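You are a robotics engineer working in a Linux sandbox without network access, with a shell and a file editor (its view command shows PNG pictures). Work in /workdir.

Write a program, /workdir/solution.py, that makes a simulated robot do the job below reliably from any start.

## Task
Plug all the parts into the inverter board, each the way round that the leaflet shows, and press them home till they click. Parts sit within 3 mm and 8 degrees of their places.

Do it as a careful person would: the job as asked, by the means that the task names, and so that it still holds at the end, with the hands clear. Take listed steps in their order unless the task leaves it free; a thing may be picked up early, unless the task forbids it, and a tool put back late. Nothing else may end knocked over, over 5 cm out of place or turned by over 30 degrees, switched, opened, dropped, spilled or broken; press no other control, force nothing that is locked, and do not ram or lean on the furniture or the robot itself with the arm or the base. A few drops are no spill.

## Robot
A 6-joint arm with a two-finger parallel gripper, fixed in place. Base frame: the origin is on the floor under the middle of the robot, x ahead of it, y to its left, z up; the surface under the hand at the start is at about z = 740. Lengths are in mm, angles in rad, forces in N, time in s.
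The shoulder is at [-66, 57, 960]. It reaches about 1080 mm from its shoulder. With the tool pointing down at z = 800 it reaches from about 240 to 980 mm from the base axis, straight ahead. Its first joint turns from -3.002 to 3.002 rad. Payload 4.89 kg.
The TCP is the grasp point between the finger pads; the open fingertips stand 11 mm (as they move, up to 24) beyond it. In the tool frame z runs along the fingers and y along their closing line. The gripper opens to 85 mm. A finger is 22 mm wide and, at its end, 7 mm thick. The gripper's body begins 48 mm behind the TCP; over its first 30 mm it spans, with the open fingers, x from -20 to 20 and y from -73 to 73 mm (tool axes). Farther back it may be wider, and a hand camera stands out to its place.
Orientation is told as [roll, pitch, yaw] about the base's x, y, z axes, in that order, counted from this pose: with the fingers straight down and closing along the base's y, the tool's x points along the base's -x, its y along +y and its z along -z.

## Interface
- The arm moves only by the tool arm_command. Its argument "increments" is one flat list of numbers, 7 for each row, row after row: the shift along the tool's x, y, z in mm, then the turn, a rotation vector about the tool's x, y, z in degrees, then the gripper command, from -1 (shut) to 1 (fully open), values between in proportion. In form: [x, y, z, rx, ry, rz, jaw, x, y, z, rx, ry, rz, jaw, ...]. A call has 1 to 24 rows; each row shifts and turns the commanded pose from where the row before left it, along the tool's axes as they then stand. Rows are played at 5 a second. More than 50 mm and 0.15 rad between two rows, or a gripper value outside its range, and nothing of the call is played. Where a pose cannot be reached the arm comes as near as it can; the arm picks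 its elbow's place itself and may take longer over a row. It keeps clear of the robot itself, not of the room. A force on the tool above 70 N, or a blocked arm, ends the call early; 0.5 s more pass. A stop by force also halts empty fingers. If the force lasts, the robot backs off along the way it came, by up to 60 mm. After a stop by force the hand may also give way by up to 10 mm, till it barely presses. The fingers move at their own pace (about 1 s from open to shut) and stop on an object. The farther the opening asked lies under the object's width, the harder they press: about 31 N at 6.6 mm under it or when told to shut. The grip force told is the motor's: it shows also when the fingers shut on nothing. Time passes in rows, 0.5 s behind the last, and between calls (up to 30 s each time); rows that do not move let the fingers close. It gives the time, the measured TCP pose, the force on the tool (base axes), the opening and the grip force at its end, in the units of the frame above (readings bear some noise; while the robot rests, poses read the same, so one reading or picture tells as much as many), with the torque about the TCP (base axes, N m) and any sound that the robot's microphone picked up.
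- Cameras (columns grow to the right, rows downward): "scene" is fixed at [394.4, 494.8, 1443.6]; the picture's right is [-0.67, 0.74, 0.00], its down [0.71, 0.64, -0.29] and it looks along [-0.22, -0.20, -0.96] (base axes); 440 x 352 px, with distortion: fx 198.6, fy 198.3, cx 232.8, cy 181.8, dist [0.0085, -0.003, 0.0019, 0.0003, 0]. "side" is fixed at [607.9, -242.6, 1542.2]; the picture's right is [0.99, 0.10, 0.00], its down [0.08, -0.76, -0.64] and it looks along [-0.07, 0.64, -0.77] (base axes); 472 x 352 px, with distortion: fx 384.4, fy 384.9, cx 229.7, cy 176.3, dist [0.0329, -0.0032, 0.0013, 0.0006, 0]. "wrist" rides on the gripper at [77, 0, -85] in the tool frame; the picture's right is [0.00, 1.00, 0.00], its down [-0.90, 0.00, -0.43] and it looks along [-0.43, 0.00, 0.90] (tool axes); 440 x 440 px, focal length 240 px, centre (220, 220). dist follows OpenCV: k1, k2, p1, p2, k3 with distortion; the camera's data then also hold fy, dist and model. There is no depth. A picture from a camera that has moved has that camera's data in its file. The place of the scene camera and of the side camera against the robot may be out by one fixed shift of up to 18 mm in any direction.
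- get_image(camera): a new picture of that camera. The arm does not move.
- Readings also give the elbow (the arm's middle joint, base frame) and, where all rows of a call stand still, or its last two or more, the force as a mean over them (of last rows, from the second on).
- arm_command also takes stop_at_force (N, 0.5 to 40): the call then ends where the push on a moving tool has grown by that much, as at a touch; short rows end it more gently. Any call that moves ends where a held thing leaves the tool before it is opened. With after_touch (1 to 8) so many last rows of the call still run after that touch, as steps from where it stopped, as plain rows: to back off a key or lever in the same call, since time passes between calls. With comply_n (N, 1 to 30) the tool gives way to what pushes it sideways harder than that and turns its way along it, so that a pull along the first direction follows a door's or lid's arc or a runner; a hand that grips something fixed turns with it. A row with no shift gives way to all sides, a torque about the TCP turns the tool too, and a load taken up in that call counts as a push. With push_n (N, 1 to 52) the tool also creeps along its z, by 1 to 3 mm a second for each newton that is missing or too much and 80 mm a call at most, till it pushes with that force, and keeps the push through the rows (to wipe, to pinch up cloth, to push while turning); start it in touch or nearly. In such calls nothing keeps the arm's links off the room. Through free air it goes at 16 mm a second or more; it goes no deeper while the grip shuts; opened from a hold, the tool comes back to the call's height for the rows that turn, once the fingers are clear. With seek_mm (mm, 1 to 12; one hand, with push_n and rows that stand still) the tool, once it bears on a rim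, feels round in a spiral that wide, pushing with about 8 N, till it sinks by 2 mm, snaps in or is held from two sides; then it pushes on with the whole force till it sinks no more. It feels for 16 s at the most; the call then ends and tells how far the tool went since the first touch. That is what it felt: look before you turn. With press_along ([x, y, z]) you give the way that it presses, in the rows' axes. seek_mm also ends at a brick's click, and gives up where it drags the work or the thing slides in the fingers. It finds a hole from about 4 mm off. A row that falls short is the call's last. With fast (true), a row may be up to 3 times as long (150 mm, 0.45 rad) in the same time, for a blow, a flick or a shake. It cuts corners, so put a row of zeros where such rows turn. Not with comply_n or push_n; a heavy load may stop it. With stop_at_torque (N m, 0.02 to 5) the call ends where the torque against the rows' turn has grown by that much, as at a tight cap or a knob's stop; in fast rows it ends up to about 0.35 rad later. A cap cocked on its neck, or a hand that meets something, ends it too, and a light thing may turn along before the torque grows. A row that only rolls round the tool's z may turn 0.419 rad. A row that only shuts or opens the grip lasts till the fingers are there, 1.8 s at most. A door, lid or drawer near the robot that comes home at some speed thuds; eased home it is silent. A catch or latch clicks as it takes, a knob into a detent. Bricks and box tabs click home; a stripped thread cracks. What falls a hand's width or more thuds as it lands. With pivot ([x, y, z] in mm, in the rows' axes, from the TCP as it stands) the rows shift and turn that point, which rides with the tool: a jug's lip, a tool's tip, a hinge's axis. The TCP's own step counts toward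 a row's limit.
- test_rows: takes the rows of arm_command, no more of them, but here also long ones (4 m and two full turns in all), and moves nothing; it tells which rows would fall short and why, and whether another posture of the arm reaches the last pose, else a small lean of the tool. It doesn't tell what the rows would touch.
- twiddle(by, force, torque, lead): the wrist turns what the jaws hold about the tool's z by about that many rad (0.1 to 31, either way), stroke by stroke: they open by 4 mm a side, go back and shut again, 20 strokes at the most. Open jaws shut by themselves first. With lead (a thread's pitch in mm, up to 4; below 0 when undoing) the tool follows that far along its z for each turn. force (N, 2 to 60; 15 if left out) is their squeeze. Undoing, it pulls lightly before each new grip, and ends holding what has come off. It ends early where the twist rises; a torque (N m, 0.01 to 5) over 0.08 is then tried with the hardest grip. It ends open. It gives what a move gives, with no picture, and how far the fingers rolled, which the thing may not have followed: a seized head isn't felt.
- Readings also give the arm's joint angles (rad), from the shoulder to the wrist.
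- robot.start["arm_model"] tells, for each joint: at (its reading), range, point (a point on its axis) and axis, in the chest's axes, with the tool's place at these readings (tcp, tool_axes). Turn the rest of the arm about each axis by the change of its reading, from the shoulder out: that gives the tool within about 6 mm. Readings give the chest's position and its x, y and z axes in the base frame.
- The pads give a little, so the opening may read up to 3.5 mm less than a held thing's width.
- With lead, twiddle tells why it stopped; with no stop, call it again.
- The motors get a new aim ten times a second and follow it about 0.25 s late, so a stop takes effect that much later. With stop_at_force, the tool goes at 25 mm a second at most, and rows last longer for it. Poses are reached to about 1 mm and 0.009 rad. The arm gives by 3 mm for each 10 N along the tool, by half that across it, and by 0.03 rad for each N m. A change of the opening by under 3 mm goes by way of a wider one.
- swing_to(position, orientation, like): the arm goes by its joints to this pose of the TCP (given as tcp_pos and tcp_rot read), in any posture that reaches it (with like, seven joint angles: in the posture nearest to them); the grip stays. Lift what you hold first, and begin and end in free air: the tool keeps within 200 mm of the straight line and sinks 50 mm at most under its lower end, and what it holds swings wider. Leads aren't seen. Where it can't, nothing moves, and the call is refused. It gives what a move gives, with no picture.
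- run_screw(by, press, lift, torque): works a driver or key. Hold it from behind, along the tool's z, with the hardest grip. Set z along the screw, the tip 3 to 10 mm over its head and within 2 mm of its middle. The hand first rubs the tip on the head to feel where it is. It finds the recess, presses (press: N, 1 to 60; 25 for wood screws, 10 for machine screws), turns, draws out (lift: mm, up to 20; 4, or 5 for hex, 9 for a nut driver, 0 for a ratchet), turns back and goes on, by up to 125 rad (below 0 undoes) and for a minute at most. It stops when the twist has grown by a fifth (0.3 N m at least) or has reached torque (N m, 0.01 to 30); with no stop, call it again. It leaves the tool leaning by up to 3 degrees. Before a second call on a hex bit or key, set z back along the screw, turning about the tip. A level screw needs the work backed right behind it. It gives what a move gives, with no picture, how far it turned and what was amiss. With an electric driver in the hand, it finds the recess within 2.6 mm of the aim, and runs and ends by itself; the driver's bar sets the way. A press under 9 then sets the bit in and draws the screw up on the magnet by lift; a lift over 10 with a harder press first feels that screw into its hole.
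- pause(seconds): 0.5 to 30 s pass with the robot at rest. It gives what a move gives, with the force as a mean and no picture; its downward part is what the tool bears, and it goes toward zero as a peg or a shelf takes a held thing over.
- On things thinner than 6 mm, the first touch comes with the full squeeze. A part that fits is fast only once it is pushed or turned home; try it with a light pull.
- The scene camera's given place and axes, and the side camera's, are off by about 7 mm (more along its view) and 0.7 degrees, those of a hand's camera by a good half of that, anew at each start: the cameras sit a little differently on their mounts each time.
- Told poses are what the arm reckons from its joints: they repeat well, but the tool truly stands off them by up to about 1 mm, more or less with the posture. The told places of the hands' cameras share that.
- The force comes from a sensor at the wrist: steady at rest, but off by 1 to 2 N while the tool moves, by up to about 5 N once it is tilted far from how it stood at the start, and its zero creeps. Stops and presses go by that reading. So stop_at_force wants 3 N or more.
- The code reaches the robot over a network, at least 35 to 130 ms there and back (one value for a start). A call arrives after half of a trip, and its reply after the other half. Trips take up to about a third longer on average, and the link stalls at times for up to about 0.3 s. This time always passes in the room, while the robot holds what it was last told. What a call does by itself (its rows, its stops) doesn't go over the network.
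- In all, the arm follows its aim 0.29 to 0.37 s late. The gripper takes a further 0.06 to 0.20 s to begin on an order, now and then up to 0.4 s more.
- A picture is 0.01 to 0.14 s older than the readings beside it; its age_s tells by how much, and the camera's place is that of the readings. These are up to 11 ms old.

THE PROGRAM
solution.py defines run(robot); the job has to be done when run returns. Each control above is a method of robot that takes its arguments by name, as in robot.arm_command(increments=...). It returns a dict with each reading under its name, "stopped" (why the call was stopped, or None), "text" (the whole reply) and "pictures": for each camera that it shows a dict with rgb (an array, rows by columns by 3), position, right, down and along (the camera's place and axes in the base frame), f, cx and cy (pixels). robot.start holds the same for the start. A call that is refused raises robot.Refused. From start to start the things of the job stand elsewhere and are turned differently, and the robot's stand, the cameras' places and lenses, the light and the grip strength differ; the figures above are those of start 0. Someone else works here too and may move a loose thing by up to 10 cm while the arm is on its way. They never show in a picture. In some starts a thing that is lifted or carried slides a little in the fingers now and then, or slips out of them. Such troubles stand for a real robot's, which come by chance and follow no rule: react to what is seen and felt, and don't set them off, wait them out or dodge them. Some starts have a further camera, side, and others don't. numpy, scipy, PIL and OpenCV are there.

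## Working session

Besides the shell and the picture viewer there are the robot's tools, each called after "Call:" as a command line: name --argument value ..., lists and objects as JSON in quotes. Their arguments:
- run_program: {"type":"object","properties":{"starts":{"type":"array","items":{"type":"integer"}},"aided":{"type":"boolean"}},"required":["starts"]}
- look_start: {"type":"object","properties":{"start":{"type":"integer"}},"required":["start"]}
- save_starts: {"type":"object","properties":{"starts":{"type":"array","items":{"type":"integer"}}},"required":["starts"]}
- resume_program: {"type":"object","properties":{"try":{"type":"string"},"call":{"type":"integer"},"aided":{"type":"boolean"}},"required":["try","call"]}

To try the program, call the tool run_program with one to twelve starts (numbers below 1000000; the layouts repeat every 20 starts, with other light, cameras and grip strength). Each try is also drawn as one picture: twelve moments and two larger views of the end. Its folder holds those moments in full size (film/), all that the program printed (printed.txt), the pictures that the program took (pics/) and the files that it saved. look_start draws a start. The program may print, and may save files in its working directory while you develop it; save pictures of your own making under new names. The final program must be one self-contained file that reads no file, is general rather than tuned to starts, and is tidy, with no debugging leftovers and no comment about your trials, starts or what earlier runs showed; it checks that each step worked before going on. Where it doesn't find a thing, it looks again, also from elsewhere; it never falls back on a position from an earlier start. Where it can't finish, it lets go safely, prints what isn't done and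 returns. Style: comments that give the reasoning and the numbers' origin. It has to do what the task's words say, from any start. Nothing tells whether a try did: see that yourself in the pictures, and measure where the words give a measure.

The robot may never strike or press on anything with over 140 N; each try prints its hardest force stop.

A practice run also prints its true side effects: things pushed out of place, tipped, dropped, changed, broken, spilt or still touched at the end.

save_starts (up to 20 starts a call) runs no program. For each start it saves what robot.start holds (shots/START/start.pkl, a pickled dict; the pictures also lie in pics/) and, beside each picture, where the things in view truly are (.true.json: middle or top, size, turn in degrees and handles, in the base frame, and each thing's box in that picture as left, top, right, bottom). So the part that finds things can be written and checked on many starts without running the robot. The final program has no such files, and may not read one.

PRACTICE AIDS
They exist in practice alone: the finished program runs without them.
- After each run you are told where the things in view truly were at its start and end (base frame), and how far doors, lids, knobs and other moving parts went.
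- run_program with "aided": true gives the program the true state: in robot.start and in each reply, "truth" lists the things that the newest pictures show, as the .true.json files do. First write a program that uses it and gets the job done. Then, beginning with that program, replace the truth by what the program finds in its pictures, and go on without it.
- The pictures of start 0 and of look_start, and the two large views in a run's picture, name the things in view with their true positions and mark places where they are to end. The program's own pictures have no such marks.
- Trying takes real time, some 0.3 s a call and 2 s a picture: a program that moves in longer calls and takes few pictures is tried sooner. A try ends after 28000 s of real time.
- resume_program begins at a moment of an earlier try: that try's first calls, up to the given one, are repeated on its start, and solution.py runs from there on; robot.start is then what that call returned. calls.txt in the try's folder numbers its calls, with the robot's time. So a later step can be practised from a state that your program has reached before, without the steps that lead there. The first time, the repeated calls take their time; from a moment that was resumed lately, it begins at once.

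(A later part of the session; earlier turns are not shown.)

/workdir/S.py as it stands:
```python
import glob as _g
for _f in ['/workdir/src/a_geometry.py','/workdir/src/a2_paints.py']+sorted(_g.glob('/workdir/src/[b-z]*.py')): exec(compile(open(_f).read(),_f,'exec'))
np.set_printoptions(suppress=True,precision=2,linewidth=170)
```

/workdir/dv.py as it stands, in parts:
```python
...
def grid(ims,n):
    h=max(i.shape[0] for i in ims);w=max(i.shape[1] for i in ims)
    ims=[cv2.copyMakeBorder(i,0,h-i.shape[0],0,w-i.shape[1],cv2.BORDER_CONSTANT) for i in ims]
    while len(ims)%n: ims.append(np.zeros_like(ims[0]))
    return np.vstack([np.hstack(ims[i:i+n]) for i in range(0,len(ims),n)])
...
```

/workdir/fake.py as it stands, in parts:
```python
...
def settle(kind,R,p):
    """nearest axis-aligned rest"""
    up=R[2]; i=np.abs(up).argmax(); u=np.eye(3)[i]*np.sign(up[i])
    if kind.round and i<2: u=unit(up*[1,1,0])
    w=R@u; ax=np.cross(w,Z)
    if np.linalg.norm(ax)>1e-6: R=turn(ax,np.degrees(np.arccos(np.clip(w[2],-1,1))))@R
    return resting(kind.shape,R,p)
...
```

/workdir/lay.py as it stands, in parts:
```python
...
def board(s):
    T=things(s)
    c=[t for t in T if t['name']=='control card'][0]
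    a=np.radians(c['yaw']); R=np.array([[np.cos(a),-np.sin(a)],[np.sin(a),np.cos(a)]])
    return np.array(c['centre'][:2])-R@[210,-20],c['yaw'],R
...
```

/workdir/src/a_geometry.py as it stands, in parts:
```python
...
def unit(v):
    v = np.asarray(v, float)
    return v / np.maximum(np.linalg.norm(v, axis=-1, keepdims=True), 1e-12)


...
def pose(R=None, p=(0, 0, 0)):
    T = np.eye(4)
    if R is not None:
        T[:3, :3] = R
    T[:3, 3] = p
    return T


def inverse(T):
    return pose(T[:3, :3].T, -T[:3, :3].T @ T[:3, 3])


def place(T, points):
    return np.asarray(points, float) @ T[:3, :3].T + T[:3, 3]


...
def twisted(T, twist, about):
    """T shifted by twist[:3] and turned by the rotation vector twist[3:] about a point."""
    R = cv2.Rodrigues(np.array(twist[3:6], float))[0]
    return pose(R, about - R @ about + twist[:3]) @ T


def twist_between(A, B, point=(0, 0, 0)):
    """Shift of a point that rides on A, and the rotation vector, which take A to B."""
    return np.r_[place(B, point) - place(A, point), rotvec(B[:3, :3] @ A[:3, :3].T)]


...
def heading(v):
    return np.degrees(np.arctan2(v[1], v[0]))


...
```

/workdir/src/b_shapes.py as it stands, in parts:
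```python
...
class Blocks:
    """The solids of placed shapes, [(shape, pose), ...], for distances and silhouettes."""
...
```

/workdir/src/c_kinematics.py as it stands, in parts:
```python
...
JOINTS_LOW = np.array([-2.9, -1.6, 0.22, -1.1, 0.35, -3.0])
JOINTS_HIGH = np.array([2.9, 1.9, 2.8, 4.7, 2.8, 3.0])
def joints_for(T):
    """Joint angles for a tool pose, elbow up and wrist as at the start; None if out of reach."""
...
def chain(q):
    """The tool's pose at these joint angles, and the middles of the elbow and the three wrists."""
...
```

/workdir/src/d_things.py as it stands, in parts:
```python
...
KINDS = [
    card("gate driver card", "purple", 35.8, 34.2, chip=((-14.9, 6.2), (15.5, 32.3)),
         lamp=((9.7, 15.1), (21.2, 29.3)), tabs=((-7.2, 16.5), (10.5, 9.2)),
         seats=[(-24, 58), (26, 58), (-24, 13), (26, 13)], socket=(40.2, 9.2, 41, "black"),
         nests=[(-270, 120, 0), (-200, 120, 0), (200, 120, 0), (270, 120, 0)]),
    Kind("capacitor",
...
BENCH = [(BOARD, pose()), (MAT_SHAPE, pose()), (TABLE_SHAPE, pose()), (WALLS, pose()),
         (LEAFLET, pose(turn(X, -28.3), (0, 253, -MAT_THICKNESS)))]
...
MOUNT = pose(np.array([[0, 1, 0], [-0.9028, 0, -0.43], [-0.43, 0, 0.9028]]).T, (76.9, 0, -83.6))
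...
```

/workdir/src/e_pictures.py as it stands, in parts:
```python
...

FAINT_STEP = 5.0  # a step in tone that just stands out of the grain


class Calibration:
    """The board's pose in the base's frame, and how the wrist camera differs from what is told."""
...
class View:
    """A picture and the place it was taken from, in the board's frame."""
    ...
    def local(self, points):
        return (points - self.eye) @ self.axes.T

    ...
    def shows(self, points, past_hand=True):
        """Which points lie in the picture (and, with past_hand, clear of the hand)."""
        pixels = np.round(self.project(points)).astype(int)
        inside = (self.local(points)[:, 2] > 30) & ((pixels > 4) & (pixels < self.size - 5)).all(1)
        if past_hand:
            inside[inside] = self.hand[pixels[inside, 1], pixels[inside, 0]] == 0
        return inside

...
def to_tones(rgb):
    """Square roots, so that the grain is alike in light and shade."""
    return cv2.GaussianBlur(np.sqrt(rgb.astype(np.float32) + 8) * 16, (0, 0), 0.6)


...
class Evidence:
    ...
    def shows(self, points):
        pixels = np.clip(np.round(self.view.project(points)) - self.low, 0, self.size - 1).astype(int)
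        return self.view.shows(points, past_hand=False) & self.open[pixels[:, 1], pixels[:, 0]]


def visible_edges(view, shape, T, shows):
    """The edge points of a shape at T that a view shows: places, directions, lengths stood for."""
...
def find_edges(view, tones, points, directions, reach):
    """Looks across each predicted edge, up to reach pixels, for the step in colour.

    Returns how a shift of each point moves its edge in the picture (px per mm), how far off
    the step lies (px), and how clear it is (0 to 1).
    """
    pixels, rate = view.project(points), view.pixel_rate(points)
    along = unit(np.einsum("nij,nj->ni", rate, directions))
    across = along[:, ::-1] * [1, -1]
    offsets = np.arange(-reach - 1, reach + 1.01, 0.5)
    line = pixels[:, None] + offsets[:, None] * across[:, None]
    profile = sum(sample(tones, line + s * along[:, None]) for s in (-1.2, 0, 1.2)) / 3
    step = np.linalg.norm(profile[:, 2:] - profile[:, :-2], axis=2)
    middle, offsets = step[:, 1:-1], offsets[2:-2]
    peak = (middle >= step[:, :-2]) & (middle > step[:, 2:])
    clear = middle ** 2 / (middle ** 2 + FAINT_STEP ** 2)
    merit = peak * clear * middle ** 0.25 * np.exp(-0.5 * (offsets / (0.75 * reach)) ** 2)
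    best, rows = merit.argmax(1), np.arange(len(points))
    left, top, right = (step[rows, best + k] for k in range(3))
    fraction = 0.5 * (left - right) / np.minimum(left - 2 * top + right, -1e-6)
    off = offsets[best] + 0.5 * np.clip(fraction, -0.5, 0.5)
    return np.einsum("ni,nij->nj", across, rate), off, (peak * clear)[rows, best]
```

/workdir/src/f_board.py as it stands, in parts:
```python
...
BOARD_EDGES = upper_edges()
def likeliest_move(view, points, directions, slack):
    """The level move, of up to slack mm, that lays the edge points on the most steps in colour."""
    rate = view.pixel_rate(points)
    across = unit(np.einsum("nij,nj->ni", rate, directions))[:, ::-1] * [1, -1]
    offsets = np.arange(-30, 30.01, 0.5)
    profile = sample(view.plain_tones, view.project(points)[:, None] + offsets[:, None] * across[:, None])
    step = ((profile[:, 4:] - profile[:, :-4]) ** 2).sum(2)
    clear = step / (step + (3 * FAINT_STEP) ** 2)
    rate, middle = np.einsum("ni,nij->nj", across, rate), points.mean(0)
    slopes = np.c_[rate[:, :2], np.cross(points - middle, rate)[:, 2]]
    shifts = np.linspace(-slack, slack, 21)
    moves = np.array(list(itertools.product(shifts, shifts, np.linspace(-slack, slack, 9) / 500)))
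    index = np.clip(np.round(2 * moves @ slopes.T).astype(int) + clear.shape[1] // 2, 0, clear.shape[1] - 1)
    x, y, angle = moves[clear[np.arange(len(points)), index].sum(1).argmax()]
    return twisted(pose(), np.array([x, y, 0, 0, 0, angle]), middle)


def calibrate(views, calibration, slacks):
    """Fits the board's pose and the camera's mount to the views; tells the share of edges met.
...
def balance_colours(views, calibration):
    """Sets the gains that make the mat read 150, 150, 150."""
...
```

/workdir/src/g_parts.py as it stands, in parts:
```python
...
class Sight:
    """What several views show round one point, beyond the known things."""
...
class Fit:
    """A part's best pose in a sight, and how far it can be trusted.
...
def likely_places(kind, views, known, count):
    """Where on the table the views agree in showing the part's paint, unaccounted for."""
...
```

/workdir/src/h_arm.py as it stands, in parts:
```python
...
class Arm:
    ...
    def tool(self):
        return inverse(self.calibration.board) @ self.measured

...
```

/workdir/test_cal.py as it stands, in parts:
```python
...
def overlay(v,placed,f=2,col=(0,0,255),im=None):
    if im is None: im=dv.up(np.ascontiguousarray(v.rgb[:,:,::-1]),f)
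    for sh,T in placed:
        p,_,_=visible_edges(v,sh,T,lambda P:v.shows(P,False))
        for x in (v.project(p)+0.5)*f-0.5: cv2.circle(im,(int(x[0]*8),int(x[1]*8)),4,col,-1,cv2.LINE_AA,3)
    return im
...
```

```bash
cd /workdir && export OMP_NUM_THREADS=1 && cat > test_cal2.py <<'EOF'
from S import *
import pickle,dv,sys
from test_cal import overlay
def load(r):
    log,cd,P=pickle.load(open(f'/workdir/runs/{r}/log.pkl','rb')); c=Calibration(); c.__dict__.update(cd)
    return [(tag,View(rep['pictures']['wrist'],85,c),rep['truth']) for tag,rep in log],c,P
def resid(v):
    p,d,_=visible_edges(v,BOARD_EDGES,pose(),v.shows); s=np.zeros(3); 
    if len(p)<40: return None
    for it in range(5):
        rate,off,clear=find_edges(v,v.plain_tones,p+s,d,2.5); w=clear/(1+(off/.7)**2)**2
        s+=np.linalg.solve(rate.T@(rate*w[:,None])+np.eye(3)*.01,rate.T@(w*off))
    return s,((abs(off)<.7)&(clear>.5)).mean()
if __name__=='__main__':
  for r in ('011_start1','011_start12','011_start4'):
    L,c,P=load(r); print(r,L[0][1].f)
    for tag,v,_ in L[:12]:
        print(tag,'eye',v.eye.round(),'yaw %4.0f tilt %2.0f'%(heading(v.tool[:3,1]),np.degrees(np.arccos(-v.tool[2,2]))),resid(v),joints_for(c.board@v.tool))
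    if r=='011_start1': cv2.imwrite('v/a.png',dv.grid([overlay(v,[(BOARD_EDGES,pose())],2)[:640] for _,v,_ in L[1:5]],2))
EOF
python3 test_cal2.py | sed 's/np.float64//;s/array//' | cut -c1-150
```

```text
011_start1 240.3
over eye [-36.  18. 482.] yaw  159 tilt  1 (([-0.04, -0.78, -0.83]), (0.6633416458852868)) [ 0.36  0.85  0.36  1.2   1.57 -0.05]
cal eye [ -7. -18. 274.] yaw  -11 tilt 31 (([ 0.16,  0.06, -0.2 ]), (0.7245508982035929)) [0.21 0.42 1.97 2.9  1.39 2.8 ]
cal eye [-40.  18. 266.] yaw -105 tilt 35 (([-0.28,  0.48,  0.59]), (0.6959459459459459)) [ 0.56  0.69  1.47  2.47  2.11 -1.53]
cal eye [ 92.  57. 246.] yaw  -59 tilt 30 (([ 0.38, -0.05,  0.23]), (0.7252559726962458)) [ 0.31  0.89  0.76  1.13  1.66 -2.49]
cal eye [-68. 100. 242.] yaw   61 tilt 38 (([0.23, 0.53, 0.71]), (0.6963470319634704)) [0.41 1.11 0.34 0.91 1.95 1.71]
cal eye [ 19. -56. 274.] yaw   57 tilt 33 (([-0.29,  0.16, -0.58]), (0.6849087893864013)) [0.01 0.46 1.82 2.65 1.12 1.37]
survey eye [-267.  135.  365.] yaw   48 tilt  3 (([0.93, 0.14, 1.15]), (0.5695142378559463)) [0.61 0.67 0.96 1.58 1.56 2.13]
survey eye [-460. -100.  314.] yaw   90 tilt  7 (([-1.13, -0.65,  1.98]), (0.40717821782178215)) [0.87 0.28 1.72 2.11 1.62 1.65]
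survey eye [-93.  70. 346.] yaw   76 tilt  2 (([-0.18,  0.33,  0.69]), (0.7071240105540897)) [0.35 0.63 1.11 1.76 1.56 1.39]
survey eye [158. 168. 349.] yaw  -15 tilt  6 (([-0.42, -0.22,  0.28]), (0.6364846870838882)) [0.19 0.91 0.6  1.53 1.47 2.8 ]
survey eye [241. 104. 359.] yaw  -23 tilt  1 (([-0.38, -0.02, -0.12]), (0.5520661157024793)) [0.09 0.86 0.65 1.49 1.56 2.85]
survey eye [ 447. -133.  299.] yaw  -82 tilt 16 (([ 0.75, -2.05,  1.35]), (0.5301353013530136)) [-0.26  0.7   1.12  1.9   1.31 -2.75]
011_start12 240.3
over eye [-32.  29. 471.] yaw  159 tilt  1 (([-0.15,  0.56, -0.32]), (0.7532637075718016)) [0.49 0.79 0.46 1.25 1.57 0.07]
cal eye [-58. -35. 288.] yaw  -24 tilt 28 (([-0.16,  0.04,  0.13]), (0.8711538461538462)) [ 0.64  0.3   1.86  2.31  2.05 -2.96]
cal eye [-37.  23. 266.] yaw -105 tilt 35 (([ 0.08, -0.13,  0.03]), (0.7954939341421143)) [ 0.71  0.67  1.44  2.34  2.15 -1.36]
cal eye [ 30.  76. 281.] yaw   66 tilt 22 (([ 0.04, -0.1 ,  0.08]), (0.7994227994227994)) [0.26 0.73 1.1  1.62 1.24 1.45]
cal eye [-52. -53. 267.] yaw   42 tilt 30 (([-0.01, -0.15,  0.17]), (0.8049645390070922)) [0.42 0.28 2.03 2.8  1.76 1.98]
cal eye [-16.  83. 249.] yaw    7 tilt 25 (([ 0.13, -0.16, -0.01]), (0.8721374045801527)) [0.4  0.7  1.08 1.36 1.43 2.56]
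survey eye [-251.  102.  327.] yaw   24 tilt  1 (([ 0.09, -0.02, -0.39]), (0.779467680608365)) [0.76 0.56 1.23 1.79 1.58 2.68]
survey eye [-451.  -90.  296.] yaw   57 tilt 12 (([-0.1 , -0.15, -0.09]), (0.7091503267973857)) [1.05 0.31 1.76 2.27 1.62 2.4 ]
survey eye [-112.  126.  329.] yaw   10 tilt  2 (([-0.03,  0.22, -0.16]), (0.7830319888734353)) [0.59 0.57 1.21 1.81 1.56 2.77]
survey eye [172. 198. 305.] yaw  -14 tilt 10 (([ 0.01, -0.04, -0.06]), (0.7173637515842839)) [0.28 0.97 0.55 1.44 1.41 2.88]
survey eye [238. 102. 348.] yaw  -23 tilt  1 (([0.1 , 0.24, 0.12]), (0.6510067114093959)) [0.19 0.71 0.92 1.62 1.56 2.96]
survey eye [502. -47. 333.] yaw  -33 tilt 12 (([-0.27, -0.  , -0.16]), (0.7157464212678937)) [-0.21  0.81  0.78  1.51  1.37  2.71]
011_start4 240.3
over eye [ 27.  52. 470.] yaw -176 tilt  3 (([0.35, 0.41, 0.03]), (0.7702227432590856)) [-0.54  0.44  1.04  1.43  1.57 -0.6 ]
cal eye [ -6.  27. 260.] yaw    3 tilt  8 (([-0.17,  0.13,  0.31]), (0.8431372549019608)) [-0.7   0.15  1.95  1.98  1.51  2.38]
cal eye [ -9. -26. 265.] yaw   93 tilt 31 (([ 0.17, -0.2 ,  0.4 ]), (0.8321678321678322)) [-0.84  0.36  1.78  1.78  1.17  0.56]
cal eye [ 96. -32. 277.] yaw  -84 tilt 33 (([-0.15, -0.09, -0.13]), (0.8510971786833855)) [-0.85  0.09  2.2   2.63  1.1  -2.44]
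cal eye [-32.  58. 261.] yaw -109 tilt 31 (([-0.07, -0.19, -0.09]), (0.7936772046589018)) [-0.32  0.52  1.46  1.49  1.8  -1.56]
cal eye [ -9.  61. 252.] yaw  -58 tilt 27 (([-0.03, -0.15,  0.  ]), (0.7785923753665689)) [-0.37  0.32  2.03  2.55  2.01 -2.59]
survey eye [-227.   56.  323.] yaw  -30 tilt  3 (([ 0.23, -0.  , -0.3 ]), (0.7074626865671642)) [-0.14  0.06  1.89  1.9   1.54 -2.77]
survey eye [-540.    9.  330.] yaw    3 tilt 14 (([0.36, 0.09, 0.11]), (0.7649769585253456)) [ 0.48  0.2   1.76  1.96  1.82 -2.72]
survey eye [-138.  147.  356.] yaw   -1 tilt  6 (([ 0.11,  0.18, -0.16]), (0.6448362720403022)) [-0.31  0.22  1.65  1.9   1.67  2.84]
survey eye [183. 175. 306.] yaw  -25 tilt 10 (([ 0.01, -0.07, -0.62]), (0.693034238488784)) [-0.74  0.56  1.25  1.7   1.44  2.82]
survey eye [241. 101. 352.] yaw  -24 tilt  1 (([-0.37,  0.1 , -0.44]), (0.6292517006802721)) [-0.85  0.45  1.34  1.77  1.56  2.71]
survey eye [506. -49. 336.] yaw  -33 tilt 12 (([-0.84,  0.02, -0.67]), (0.6753812636165577)) [-1.24  0.73  0.9   1.51  1.4   2.46]
```

```bash
cd /workdir && export OMP_NUM_THREADS=1 && cat > dbg.py <<'EOF'
from test_cal2 import *
for r in ('011_start1','011_start12','011_start4'):
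  for nv in (12,48):
   for free in ([],[0],[0,1],[0,1,2,3]):
    L,c,P=load(r); V=[v for _,v,_ in L[:nv]]; ex=np.zeros(4)
    for it in range(8):
        firm=np.r_[[1e-3]*3,[2e6]*2,10,[.3]*3,[3e4]*3,[1e-3 if i in free else 1e12 for i in range(4)]]; N=np.diag(firm); g=np.zeros(16); met=n=0
        g[3:5]=firm[3:5]*np.cross(Z,c.board[2,:3])[:2]; g[6:12]=-firm[6:12]*twist_between(pose(),c.mount_error)
        for v in V:
            def proj(p,v=v):
                l=v.local(p); s=l[...,:2]/np.maximum(l[...,2:],1); return v.centre+ex[2:]+v.f*s*(1+ex[0]+ex[1]*np.minimum((s*s).sum(-1,keepdims=True),2))
            v.project=proj
            p,d,_=visible_edges(v,BOARD_EDGES,pose(),v.shows)
            if len(p)<40: continue
            rate,off,clear=find_edges(v,v.plain_tones,p,d,2.5); w=clear/(1+(off/.6)**2)**2; o=rate@v.axes.T; l=v.local(p); s=l[:,:2]/l[:,2:]; ac=unit(o[:,:2]); rad=(ac*s).sum(1)*v.f
            J=np.c_[rate,np.cross(p,rate),-o,-np.cross(l,o),rad,rad*(s*s).sum(1),ac]; N+=J.T@(J*w[:,None]); g+=J.T@(w*off); met+=((abs(off)<.5)&(clear>.5)).sum(); n+=len(off)
        st=np.linalg.solve(N,g); c.board=c.board@twisted(pose(),st[:6],np.zeros(3)); c.mount_error=c.mount_error@twisted(pose(),st[6:12],np.zeros(3)); ex+=st[12:]; [v.settle() for v in V]
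    print(r,nv,free,'%.3f'%(met/n),c.board[:3,3],'%.2f'%heading(c.board[:3,0]),twist_between(pose(),c.mount_error)*[1,1,1,57,57,57],ex*[100,100,1,1])
EOF
python3 dbg.py
```

```text
011_start1 12 [] 0.457 [685.6  331.55 745.6 ] -45.09 [ 0.17  0.74 -5.25 -0.32 -0.14  0.13] [0. 0. 0. 0.]
011_start1 12 [0] 0.470 [685.61 331.56 745.53] -45.09 [ 0.29  0.63 -5.88 -0.34 -0.16  0.14] [0.27 0.   0.   0.  ]
011_start1 12 [0, 1] 0.471 [685.62 331.56 745.54] -45.08 [ 0.34  0.67 -5.99 -0.33 -0.17  0.13] [0.23 0.17 0.   0.  ]
011_start1 12 [0, 1, 2, 3] 0.471 [685.61 331.52 745.52] -45.07 [ 0.49  1.01 -6.26 -0.45 -0.11  0.12] [0.3  0.08 0.45 0.8 ]
011_start1 48 [] 0.444 [685.6  331.85 745.97] -45.05 [ 0.05  0.9  -5.21 -0.28 -0.16  0.11] [-0.  0. -0.  0.]
011_start1 48 [0] 0.447 [685.61 331.86 745.98] -45.05 [ 0.04  0.95 -5.06 -0.27 -0.16  0.11] [-0.09  0.   -0.    0.  ]
011_start1 48 [0, 1] 0.448 [685.61 331.85 745.99] -45.05 [ 0.04  0.94 -5.13 -0.27 -0.16  0.11] [-0.11  0.11 -0.    0.  ]
011_start1 48 [0, 1, 2, 3] 0.453 [685.62 331.86 745.97] -45.05 [-0.09  0.95 -5.19 -0.31 -0.22  0.11] [-0.1   0.15 -0.47  0.21]
011_start12 12 [] 0.674 [615.25 405.18 746.21] -44.90 [-2.38 -1.87  5.51 -0.41  0.13 -0.38] [-0.  0.  0. -0.]
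011_start12 12 [0] 0.683 [615.27 405.2  746.3 ] -44.90 [-2.42 -1.85  6.02 -0.4   0.14 -0.38] [-0.23  0.    0.   -0.  ]
011_start12 12 [0, 1] 0.684 [615.27 405.2  746.3 ] -44.90 [-2.41 -1.84  5.97 -0.4   0.14 -0.38] [-0.25  0.07  0.   -0.  ]
011_start12 12 [0, 1, 2, 3] 0.688 [615.27 405.19 746.38] -44.90 [-2.36 -1.98  6.22 -0.33  0.17 -0.38] [-0.35  0.09  0.19 -0.49]
011_start12 48 [] 0.610 [615.15 405.07 746.31] -44.90 [-2.4  -2.14  5.63 -0.47  0.14 -0.38] [-0. -0.  0. -0.]
011_start12 48 [0] 0.617 [615.17 405.1  746.42] -44.90 [-2.43 -2.03  5.98 -0.45  0.14 -0.38] [-0.22  0.    0.   -0.  ]
011_start12 48 [0, 1] 0.617 [615.17 405.1  746.42] -44.90 [-2.43 -2.03  5.98 -0.45  0.14 -0.38] [-0.25  0.05  0.   -0.  ]
011_start12 48 [0, 1, 2, 3] 0.621 [615.15 405.08 746.46] -44.90 [-2.34 -2.14  6.02 -0.38  0.19 -0.38] [-0.29  0.08  0.36 -0.52]
011_start4 12 [] 0.644 [ 570.3  -199.87  746.54] -89.98 [ 1.22 -2.01  1.47 -0.04  0.6  -0.03] [-0. -0. -0. -0.]
011_start4 12 [0] 0.650 [ 570.3  -199.87  746.63] -89.98 [ 1.17 -2.06  2.16 -0.05  0.62 -0.03] [-0.29  0.   -0.   -0.  ]
011_start4 12 [0, 1] 0.650 [ 570.3  -199.87  746.63] -89.98 [ 1.16 -2.03  2.18 -0.05  0.62 -0.03] [-0.32  0.05 -0.   -0.  ]
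011_start4 12 [0, 1, 2, 3] 0.649 [ 570.29 -199.88  746.71] -89.98 [ 1.16 -2.17  2.14  0.01  0.6  -0.02] [-0.34  0.11 -0.1  -0.4 ]
011_start4 48 [] 0.601 [ 570.19 -199.82  746.66] -89.99 [ 1.1  -2.22  1.57 -0.08  0.63 -0.01] [-0. -0. -0. -0.]
011_start4 48 [0] 0.610 [ 570.21 -199.83  746.71] -90.00 [ 1.04 -2.18  2.08 -0.07  0.64 -0.01] [-0.27  0.   -0.   -0.  ]
011_start4 48 [0, 1] 0.611 [ 570.21 -199.83  746.71] -90.00 [ 1.04 -2.18  2.07 -0.07  0.64 -0.01] [-0.28  0.01 -0.   -0.  ]
011_start4 48 [0, 1, 2, 3] 0.610 [ 570.2  -199.82  746.72] -90.00 [ 1.03 -2.29  2.09 -0.02  0.62 -0.01] [-0.3   0.05 -0.1  -0.36]
```

```bash
cd /workdir && export OMP_NUM_THREADS=1 && cat > dbg.py <<'EOF'
from test_cal2 import *
def jac(q):
    T=chain(q)[0]; return np.array([twist_between(pose(),chain(q+1e-5*e)[0]@inverse(T))/1e-5 for e in np.eye(6)]).T
for r in ('011_start1','011_start12','011_start4'):
  for nv in (12,48):
   for free in ([1,2,3,4],):
    L,c,P=load(r); V=[v for _,v,_ in L[:nv]]; ex=np.zeros(6); JL=JOINTS_LOW.copy(); JOINTS_LOW[:]-=.1; JOINTS_HIGH[:]+=.1
    for v in V: v.t0=v.told.copy(); v.J=jac(joints_for(v.told@inverse(MOUNT)))
    for it in range(12):
        firm=np.r_[[1e-3]*3,[2e6]*2,10,[.3]*3,[3e4]*3,[1e4 if i in free else 1e14 for i in range(6)]]; N=np.diag(firm); g=np.zeros(18); met=n=0
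        g[3:5]=firm[3:5]*np.cross(Z,c.board[2,:3])[:2]; g[6:12]=-firm[6:12]*twist_between(pose(),c.mount_error); g[12:]=-firm[12:]*ex
        for v in V:
            p,d,_=visible_edges(v,BOARD_EDGES,pose(),v.shows)
            if len(p)<40: continue
            rate,off,clear=find_edges(v,v.plain_tones,p,d,2.5); w=clear/(1+(off/.6)**2)**2; o=rate@v.axes.T; l=v.local(p); rb=rate@c.board[:3,:3].T
            J=np.c_[rate,np.cross(p,rate),-o,-np.cross(l,o),-np.c_[rb,np.cross(place(c.board,p),rb)]@v.J]; N+=J.T@(J*w[:,None]); g+=J.T@(w*off); met+=((abs(off)<.5)&(clear>.5)).sum(); n+=len(off)
        st=np.linalg.solve(N,g); c.board=c.board@twisted(pose(),st[:6],np.zeros(3)); c.mount_error=c.mount_error@twisted(pose(),st[6:12],np.zeros(3)); ex+=st[12:]
        for v in V: v.told=twisted(v.t0,v.J@ex,np.zeros(3)); v.settle()
    print(r,nv,free,'%.3f'%(met/n),c.board[:3,3],'%.2f'%heading(c.board[:3,0]),'tilt',np.degrees(c.board[2,:2]),twist_between(pose(),c.mount_error)*[1,1,1,57,57,57],np.degrees(ex))
    print('   ',[np.round(resid(v)[0],1).tolist() for v in V[:12]])
EOF
python3 dbg.py
```

```text
011_start1 12 [1, 2, 3, 4] 0.531 [685.75 333.18 745.27] -44.99 tilt [-0.02 -0.  ] [-0.05  0.79 -4.88 -0.29 -0.12  0.07] [ 0.   -0.03  0.09  0.18 -0.19  0.  ]
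    [[-0.1, -0.2, -1.1], [0.1, -0.2, 0.3], [0.0, 0.2, 0.1], [0.2, -0.0, 0.2], [0.2, -0.1, -0.0], [-0.1, -0.1, 0.0], [0.4, 0.4, 0.2], [-1.6, -1.2, 1.7], [-0.3, 0.3, 0.1], [-0.4, 0.2, 0.2], [-0.1, 0.3, 0.1], [0.8, -1.6, 1.1]]
011_start1 48 [1, 2, 3, 4] 0.535 [685.2  333.05 745.14] -44.97 tilt [-0.06 -0.05] [-0.08  0.79 -4.69 -0.29 -0.11  0.06] [ 0.   -0.05  0.15  0.19 -0.19  0.  ]
    [[0.0, -0.1, -1.4], [0.0, -0.2, -0.2], [0.3, 0.2, -0.3], [0.1, -0.1, -0.1], [0.4, -0.1, -0.2], [-0.1, -0.1, -0.4], [0.7, 0.3, -0.2], [-1.3, -1.3, 1.3], [-0.1, 0.3, -0.3], [-0.4, 0.2, -0.1], [-0.1, 0.2, -0.1], [0.6, -1.5, 1.0]]
011_start12 12 [1, 2, 3, 4] 0.697 [615.06 404.71 746.54] -44.92 tilt [0.01 0.03] [-2.25 -1.7   5.33 -0.39  0.12 -0.37] [-0.    0.01 -0.03 -0.09  0.05 -0.  ]
    [[-0.2, 0.1, -0.3], [-0.1, 0.1, 0.0], [0.0, -0.0, 0.0], [-0.0, -0.1, 0.0], [-0.0, -0.0, -0.1], [0.2, -0.2, -0.1], [0.3, -0.0, -0.3], [0.1, -0.1, -0.1], [0.1, 0.2, -0.2], [-0.1, -0.1, -0.1], [-0.0, 0.1, 0.0], [-0.5, -0.1, -0.1]]
011_start12 48 [1, 2, 3, 4] 0.657 [615.   404.56 746.92] -44.92 tilt [-0.01  0.06] [-2.31 -1.77  5.31 -0.42  0.12 -0.36] [ 0.    0.02 -0.08 -0.16  0.06 -0.  ]
    [[-0.1, 0.0, -0.5], [-0.1, 0.2, -0.3], [0.0, 0.1, -0.2], [0.0, -0.1, -0.2], [0.1, 0.1, -0.5], [0.2, -0.2, -0.3], [0.4, -0.1, -0.4], [0.1, -0.1, -0.2], [0.2, 0.1, -0.4], [-0.1, -0.3, -0.3], [-0.1, -0.1, -0.2], [-0.6, -0.2, -0.3]]
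011_start4 12 [1, 2, 3, 4] 0.653 [ 570.48 -200.11  746.73] -89.99 tilt [0.01 0.01] [ 1.28 -2.05  1.51 -0.05  0.6  -0.01] [ 0.    0.07 -0.13 -0.12  0.01 -0.  ]
    [[0.0, 0.1, 0.1], [-0.0, 0.2, 0.3], [0.3, -0.1, 0.4], [-0.0, -0.0, -0.2], [-0.1, -0.2, -0.1], [-0.0, 0.1, -0.1], [0.2, -0.1, -0.3], [0.1, -0.0, 0.3], [0.1, 0.1, -0.1], [-0.1, -0.2, -0.5], [-0.4, 0.0, -0.3], [-0.9, -0.1, -0.5]]
011_start4 48 [1, 2, 3, 4] 0.630 [ 570.12 -199.85  746.63] -90.01 tilt [0.01 0.01] [ 1.21 -2.03  1.41 -0.06  0.61 -0.  ] [-0.    0.09 -0.12 -0.14  0.01 -0.  ]
    [[-0.0, 0.2, -0.1], [0.0, 0.2, 0.2], [0.3, -0.0, 0.3], [-0.1, -0.0, -0.2], [-0.0, -0.2, -0.1], [0.0, 0.1, -0.3], [0.4, -0.2, -0.5], [0.3, -0.2, 0.5], [0.2, 0.0, -0.2], [-0.1, -0.1, -0.6], [-0.5, 0.0, -0.4], [-0.8, -0.1, -0.4]]
```

```bash
cd /workdir && export OMP_NUM_THREADS=1 && cat > dbg.py <<'EOF'
from test_cal2 import *
L,c,P=load('011_start1')
cv2.imwrite('v/a.png',dv.grid([overlay(L[i][1],[(BOARD_EDGES,pose())],3)[:840] for i in (7,2)],1))
EOF
python3 dbg.py
```

```text
(no output)
```

View /workdir/v/a.png

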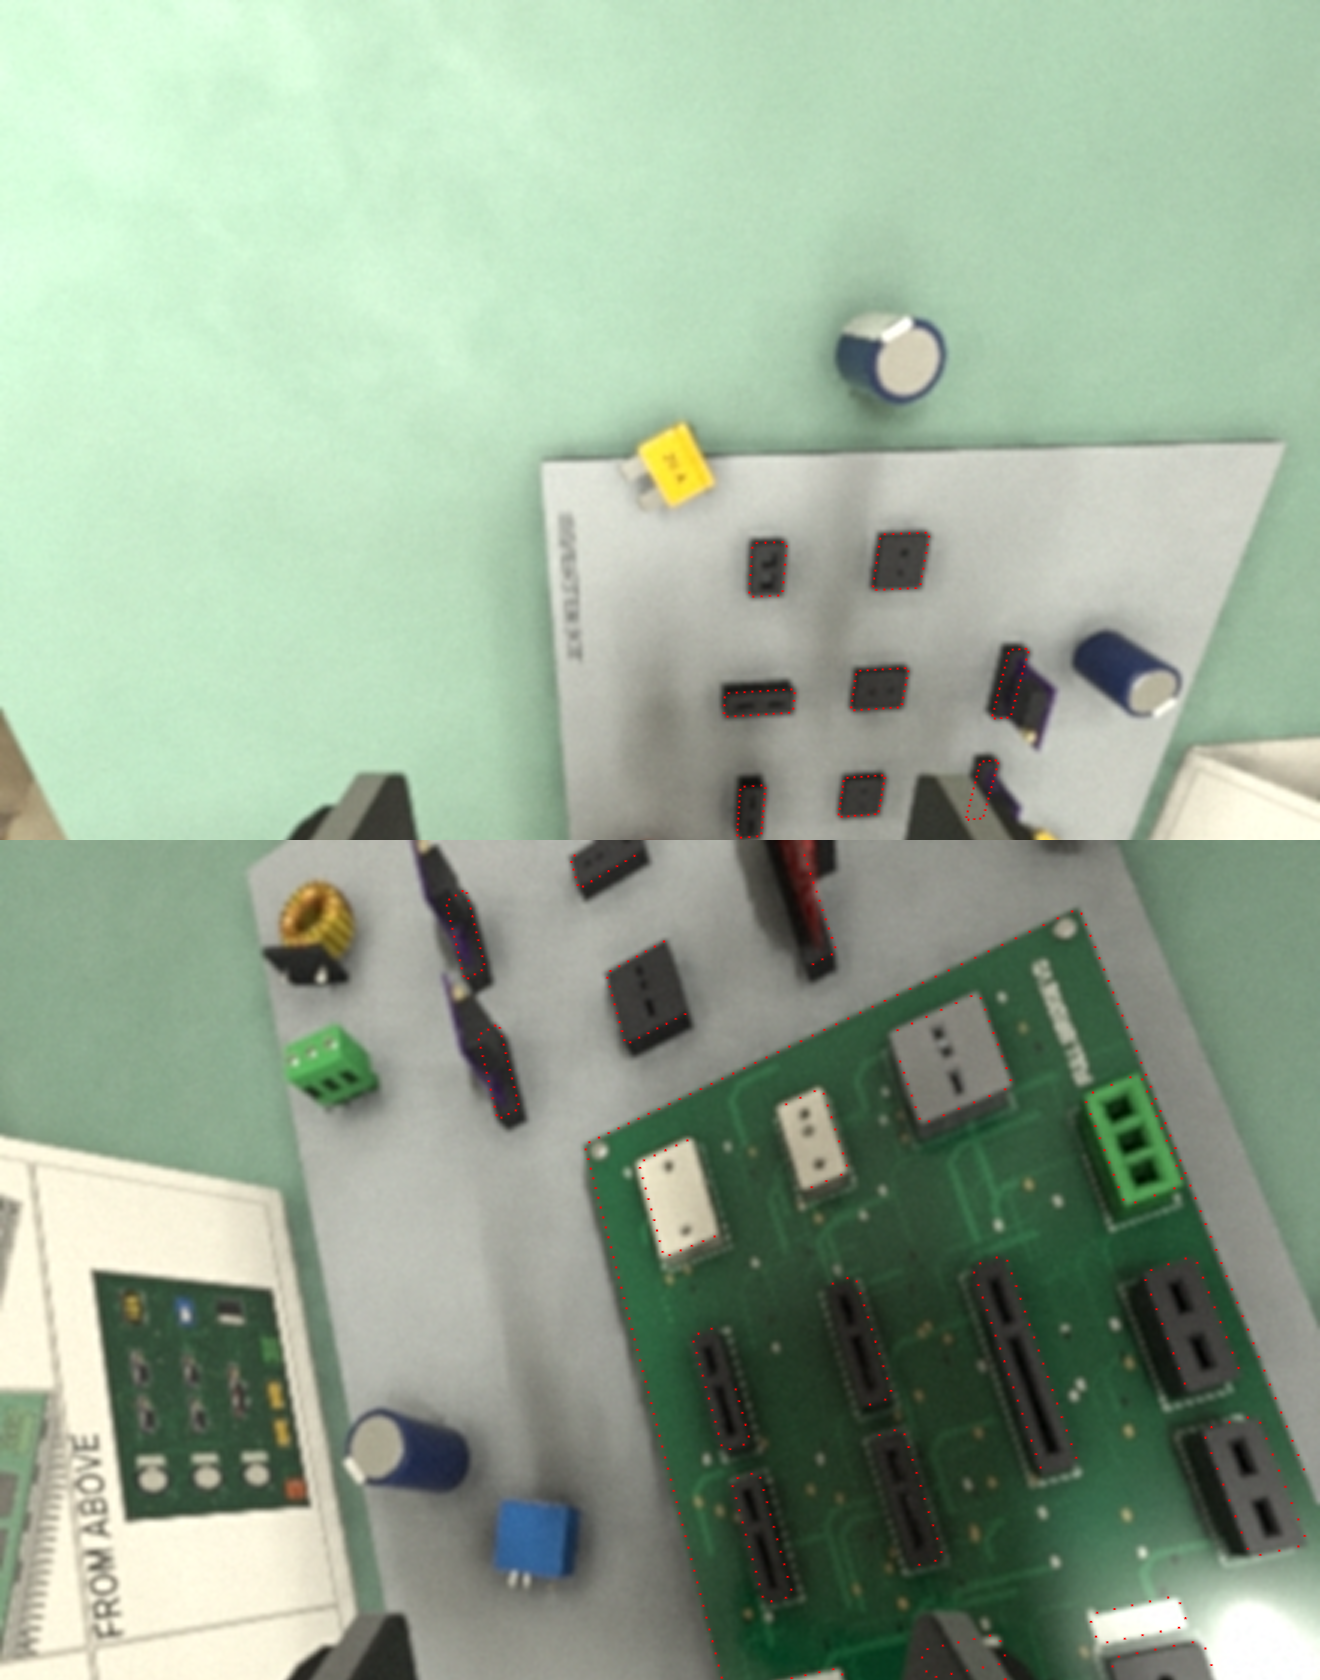

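```bash
cd /workdir && export OMP_NUM_THREADS=1 && python3 - <<'EOF'
s=open('src/e_pictures.py').read()
s=s.replace('''    """Square roots, so that the grain is alike in light and shade."""
    return cv2.GaussianBlur(np.sqrt(rgb.astype(np.float32) + 8) * 16, (0, 0), 0.6)
''','''    return cv2.GaussianBlur(rgb.astype(np.float32), (0, 0), 0.6)


def steps_in(profiles, apart_by):
    """The steps in colour along profiles, and their size against the grain, which grows with the light."""
    step = np.linalg.norm(profiles[:, apart_by:] - profiles[:, :-apart_by], axis=2)
    light = (profiles[:, apart_by:] + profiles[:, :-apart_by]).mean(2) / 2
    return step, step / (0.6 * np.sqrt(light + 8))
''')
s=s.replace('''FAINT_STEP = 5.0  # a step in tone that just stands out of the grain

''','')
s=s.replace('''    step = np.linalg.norm(profile[:, 2:] - profile[:, :-2], axis=2)
    middle, offsets = step[:, 1:-1], offsets[2:-2]
    peak = (middle >= step[:, :-2]) & (middle > step[:, 2:])
    clear = middle ** 2 / (middle ** 2 + FAINT_STEP ** 2)
    merit = peak * clear * middle ** 0.25''','''    step, size = steps_in(profile, 2)
    size, offsets = size[:, 1:-1], offsets[2:-2]
    peak = (step[:, 1:-1] >= step[:, :-2]) & (step[:, 1:-1] > step[:, 2:])
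    clear = size ** 2 / (size ** 2 + 1)
    merit = peak * clear * size ** 0.25''')
open('src/e_pictures.py','w').write(s)
s=open('src/f_board.py').read()
s=s.replace('''    step = ((profile[:, 4:] - profile[:, :-4]) ** 2).sum(2)
    clear = step / (step + (3 * FAINT_STEP) ** 2)
''','''    size = steps_in(profile, 4)[1]
    clear = size ** 2 / (size ** 2 + 9)
''')
open('src/f_board.py','w').write(s)
EOF
cat > test_fit.py <<'EOF'
from test_cal2 import *
import time
KD={k.name:k for k in KINDS}; NM={'round capacitor':'capacitor','black relay':'relay','yellow fuse':'fuse'}
def desc(k,T): return f"{k.name[:8]:8s} {place(T,k.shape.middle).round(1)} up{T[2,:3].round(2)} yaw{heading(T[:3,0]):5.0f}"
def fd(f): return f"doubt {f.doubt:.2f} edges {f.edges_met:.2f} seen {f.seen:5.0f} fit {f.fitting:.2f} gain {f.gain:.2f} score {f.score:5.0f} lead {f.lead:4.0f}"
if __name__=='__main__':
  for r in sys.argv[1:]:
    L,c,P=load(r); V=[v for _,v,_ in L[:12]]; print(r,calibrate(V[:6],c,[2,0,0,0]),c.board[:3,3]); [v.settle() for _,v,_ in L]; balance_colours(V,c); rng=np.random.default_rng(0)
    found=[]; t=time.time()
    for k in sorted(KINDS,key=lambda k:('card' not in k.name,k.paint=='black',k.paint=='navy')):
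        known=Blocks(BENCH+found); n=0
        for p in ([place(T,k.shape.middle) for T in k.nests] if 'card' in k.name else likely_places(k,V,known,len(k.seats)+1)):
            W=sorted([v for v in V if v.shows(p[None])[0]],key=lambda v:np.linalg.norm(v.eye-p))[:4]
            f=Fit(k,Sight(W,known,p,rng)); m=place(f.pose,k.shape.middle); d=min(np.linalg.norm(m-q) for q,nm in P if NM.get(nm,nm)==k.name)
            print(desc(k,f.pose),len(W),fd(f),'err %.0f'%d, 'FALSE' if d>10 else '')
            if d<10: found.append((k.shape,f.pose))
    print(time.time()-t); pickle.dump((c.__dict__,[([k.name for k in KINDS if k.shape is s][0],T) for s,T in found]),open(f'/tmp/{r}.pkl','wb'))
EOF
python3 test_fit.py 011_start1 011_start12 | cut -c1-170
```

```text
011_start1 0.7282579246816581 [685.72 331.44 745.92]
gate dri [-269.9  116.5   23.4] up[-0.01  0.09  1.  ] yaw    2 3 doubt 0.62 edges 0.53 seen   705 fit 0.65 gain 0.18 score   127 lead   67 err 3 
gate dri [-206.9  115.7   25.3] up[-0.99  0.14  0.  ] yaw   96 4 doubt 0.79 edges 0.31 seen  1311 fit 0.60 gain 0.02 score    29 lead   48 err 7 
gate dri [200.2 114.6  22.3] up[0.03 0.05 1.  ] yaw   -0 4 doubt 0.43 edges 0.60 seen  1359 fit 0.73 gain 0.28 score   384 lead  129 err 4 
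gate dri [268.4 114.4  21. ] up[-0.06  0.05  1.  ] yaw   -1 4 doubt 0.52 edges 0.54 seen  1260 fit 0.71 gain 0.31 score   386 lead  120 err 5 
control  [209.5 -21.3  36.7] up[-0.04  0.11 -0.99] yaw -176 4 doubt 0.50 edges 0.50 seen  2059 fit 0.83 gain 0.57 score  1174 lead  143 err 8 
current  [  5.4 150.3   5.4] up[ 0.03 -1.   -0.02] yaw   69 4 doubt 0.54 edges 0.85 seen  2546 fit 0.86 gain 0.68 score  1725 lead    4 err 9 
current  [ 44.2 189.9  16.9] up[ 0.07 -0.32  0.94] yaw -106 4 doubt 1.20 edges 0.15 seen  1784 fit 0.29 gain -0.01 score   -18 lead   54 err 59 FALSE
ring cho [315.2 195.1   8.6] up[ 0.05 -1.   -0.02] yaw -120 4 doubt 0.29 edges 0.59 seen  2362 fit 0.80 gain 0.57 score  1351 lead  360 err 3 
ring cho [-151.9  169.7    6.6] up[ 0.9  -0.36  0.24] yaw -140 4 doubt 0.99 edges 0.18 seen  2307 fit 0.40 gain 0.05 score   105 lead  176 err 468 FALSE
fuse     [-149.2  162.1    5.2] up[0.   1.   0.09] yaw  137 4 doubt 0.49 edges 0.67 seen  2284 fit 0.79 gain 0.54 score  1236 lead  152 err 2 
fuse     [-386.   -62.1    9. ] up[ 0.21 -0.95 -0.25] yaw   27 4 doubt 0.61 edges 0.33 seen  1043 fit 0.51 gain 0.23 score   243 lead   20 err 3 
fuse     [-117.6  268.3   35.7] up[-0.32 -0.83 -0.45] yaw    2 4 doubt 0.53 edges 0.30 seen  1323 fit 0.39 gain 0.17 score   219 lead   20 err 114 FALSE
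green te [234.6 194.   14. ] up[ 0.01 -0.01  1.  ] yaw   82 4 doubt 0.27 edges 0.69 seen  2190 fit 0.83 gain 0.63 score  1387 lead   93 err 4 
green te [124.4 272.   24.9] up[ 0.13  0.01 -0.99] yaw   71 4 doubt 0.60 edges 0.20 seen  1660 fit 0.46 gain 0.27 score   447 lead    7 err 134 FALSE
orange t [-169.8  -74.6   16.8] up[ 0.01 -0.01  1.  ] yaw  -47 4 doubt 0.31 edges 0.64 seen  1172 fit 0.47 gain 0.28 score   334 lead   54 err 1 
orange t [-152.6  285.3   33.2] up[0.33 0.27 0.91] yaw   -0 4 doubt 2.00 edges 0.26 seen   361 fit 0.22 gain 0.06 score    22 lead    4 err 361 FALSE
capacito [ 47.1 187.9  22.4] up[ 0.01 -0.04  1.  ] yaw  142 4 doubt 0.87 edges 0.62 seen  3647 fit 0.80 gain 0.42 score  1538 lead   30 err 3 
capacito [-431.1   24.8   16. ] up[-0.01  0.01  1.  ] yaw -152 3 doubt 0.38 edges 0.47 seen  1900 fit 0.64 gain 0.45 score   855 lead   37 err 2 
capacito [-283.9  168.4   23.3] up[0.04 0.06 1.  ] yaw   38 3 doubt 0.68 edges 0.65 seen  1632 fit 0.79 gain 0.29 score   476 lead   73 err 3 
capacito [-49.5 268.3  -0.5] up[0.83 0.52 0.22] yaw  -45 4 doubt 0.66 edges 0.21 seen  2772 fit 0.55 gain 0.38 score  1050 lead  196 err 127 FALSE
relay    [ 191.  -108.2   18.4] up[-0.02 -0.04  1.  ] yaw  134 4 doubt 0.29 edges 0.67 seen  2248 fit 0.88 gain 0.47 score  1065 lead  174 err 2 
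relay    [-110.  315.    9.] up[0. 0. 1.] yaw    0 4 doubt 2.00 edges 0.00 seen     0 fit 0.00 gain 0.00 score     0 lead    0 err 518 FALSE
9.982150793075562
011_start12 0.8234165067178503 [615.24 405.17 746.44]
gate dri [-269.5  115.7   22.3] up[-0.01  0.07  1.  ] yaw    3 4 doubt 0.50 edges 0.54 seen  1166 fit 0.72 gain 0.24 score   276 lead   99 err 4 
gate dri [-200.4  115.4   22. ] up[-0.01  0.06  1.  ] yaw    1 4 doubt 0.45 edges 0.64 seen  1246 fit 0.71 gain 0.20 score   251 lead   41 err 4 
gate dri [200.2 115.1  22.4] up[0.02 0.07 1.  ] yaw   -1 4 doubt 0.39 edges 0.66 seen  1448 fit 0.76 gain 0.38 score   551 lead  102 err 3 
gate dri [269.9 115.   22.9] up[0.02 0.06 1.  ] yaw   -0 4 doubt 0.39 edges 0.66 seen  1589 fit 0.78 gain 0.41 score   655 lead  142 err 4 
control  [209.9 -20.1  25.6] up[0.   0.05 1.  ] yaw   -0 4 doubt 0.40 edges 0.73 seen  2325 fit 0.74 gain 0.45 score  1046 lead   29 err 4 
current  [155.1 141.1   7.4] up[-0.    1.   -0.03] yaw  -63 4 doubt 0.34 edges 0.84 seen  2466 fit 0.86 gain 0.67 score  1660 lead   11 err 3 
current  [-423.4   99.6   12.2] up[0.12 0.13 0.98] yaw -172 2 doubt 0.53 edges 0.37 seen  1434 fit 0.32 gain 0.16 score   229 lead    3 err 581 FALSE
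ring cho [-235.   161.6    5.9] up[-0.1   0.34  0.93] yaw   -6 4 doubt 0.40 edges 0.30 seen  1988 fit 0.46 gain 0.21 score   424 lead   24 err 658 FALSE
ring cho [410.6  52.4   5.1] up[ 0.13  0.97 -0.21] yaw  106 4 doubt 0.29 edges 0.76 seen  1943 fit 0.87 gain 0.67 score  1294 lead  422 err 4 
fuse     [-242.2  163.2    3.9] up[-0.    1.    0.05] yaw -100 4 doubt 0.45 edges 0.78 seen  1898 fit 0.89 gain 0.69 score  1312 lead  127 err 3 
fuse     [-206.4  165.1    3.6] up[-0.01  1.    0.06] yaw  -93 4 doubt 0.28 edges 0.71 seen  2289 fit 0.78 gain 0.56 score  1290 lead  183 err 4 
fuse     [ 65.  420.    8.8] up[0. 0. 1.] yaw    0 2 doubt 2.00 edges 0.00 seen     0 fit 0.00 gain 0.00 score     0 lead    0 err 372 FALSE
green te [193.1 -77.8  14.4] up[0.02 0.   1.  ] yaw    5 4 doubt 0.34 edges 0.80 seen  1718 fit 0.75 gain 0.55 score   948 lead   40 err 4 
green te [119.  270.2  21.1] up[0.95 0.21 0.21] yaw  129 4 doubt 0.44 edges 0.39 seen  2147 fit 0.45 gain 0.27 score   581 lead   14 err 358 FALSE
orange t [-254.1  -65.3   14.3] up[-0.   -0.01  1.  ] yaw   86 4 doubt 0.28 edges 0.81 seen  1304 fit 0.63 gain 0.47 score   610 lead    7 err 3 
orange t [ 57.4 253.7  -1.3] up[-0.11  0.04  0.99] yaw  -31 4 doubt 0.90 edges 0.37 seen   723 fit 0.21 gain 0.05 score    33 lead    4 err 445 FALSE
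capacito [-421.4  106.1    7.5] up[ 0.98 -0.17 -0.02] yaw  101 2 doubt 0.32 edges 0.86 seen  2372 fit 0.91 gain 0.74 score  1761 lead  154 err 2 
capacito [-205.6 -108.6   22.2] up[0.01 0.01 1.  ] yaw  175 4 doubt 0.34 edges 0.84 seen  3164 fit 0.81 gain 0.55 score  1754 lead  255 err 3 
capacito [-421.3  106.2    7.6] up[ 0.99 -0.17 -0.02] yaw  101 2 doubt 0.32 edges 0.83 seen  2373 fit 0.91 gain 0.74 score  1749 lead  143 err 2 
capacito [ 30.2 131.1  22.7] up[0.01 0.01 1.  ] yaw    6 4 doubt 0.31 edges 0.81 seen  4267 fit 0.78 gain 0.39 score  1658 lead  306 err 3 
relay    [ -64.9 -150.1    5.8] up[ 1.   -0.02 -0.01] yaw  170 4 doubt 0.53 edges 0.92 seen  2408 fit 0.86 gain 0.59 score  1411 lead   17 err 3 
relay    [ -62.5 -143.6   14. ] up[ 0.97 -0.05 -0.24] yaw -133 4 doubt 0.91 edges 0.56 seen  2387 fit 0.84 gain 0.59 score  1397 lead   67 err 10 FALSE
8.527715682983398
```

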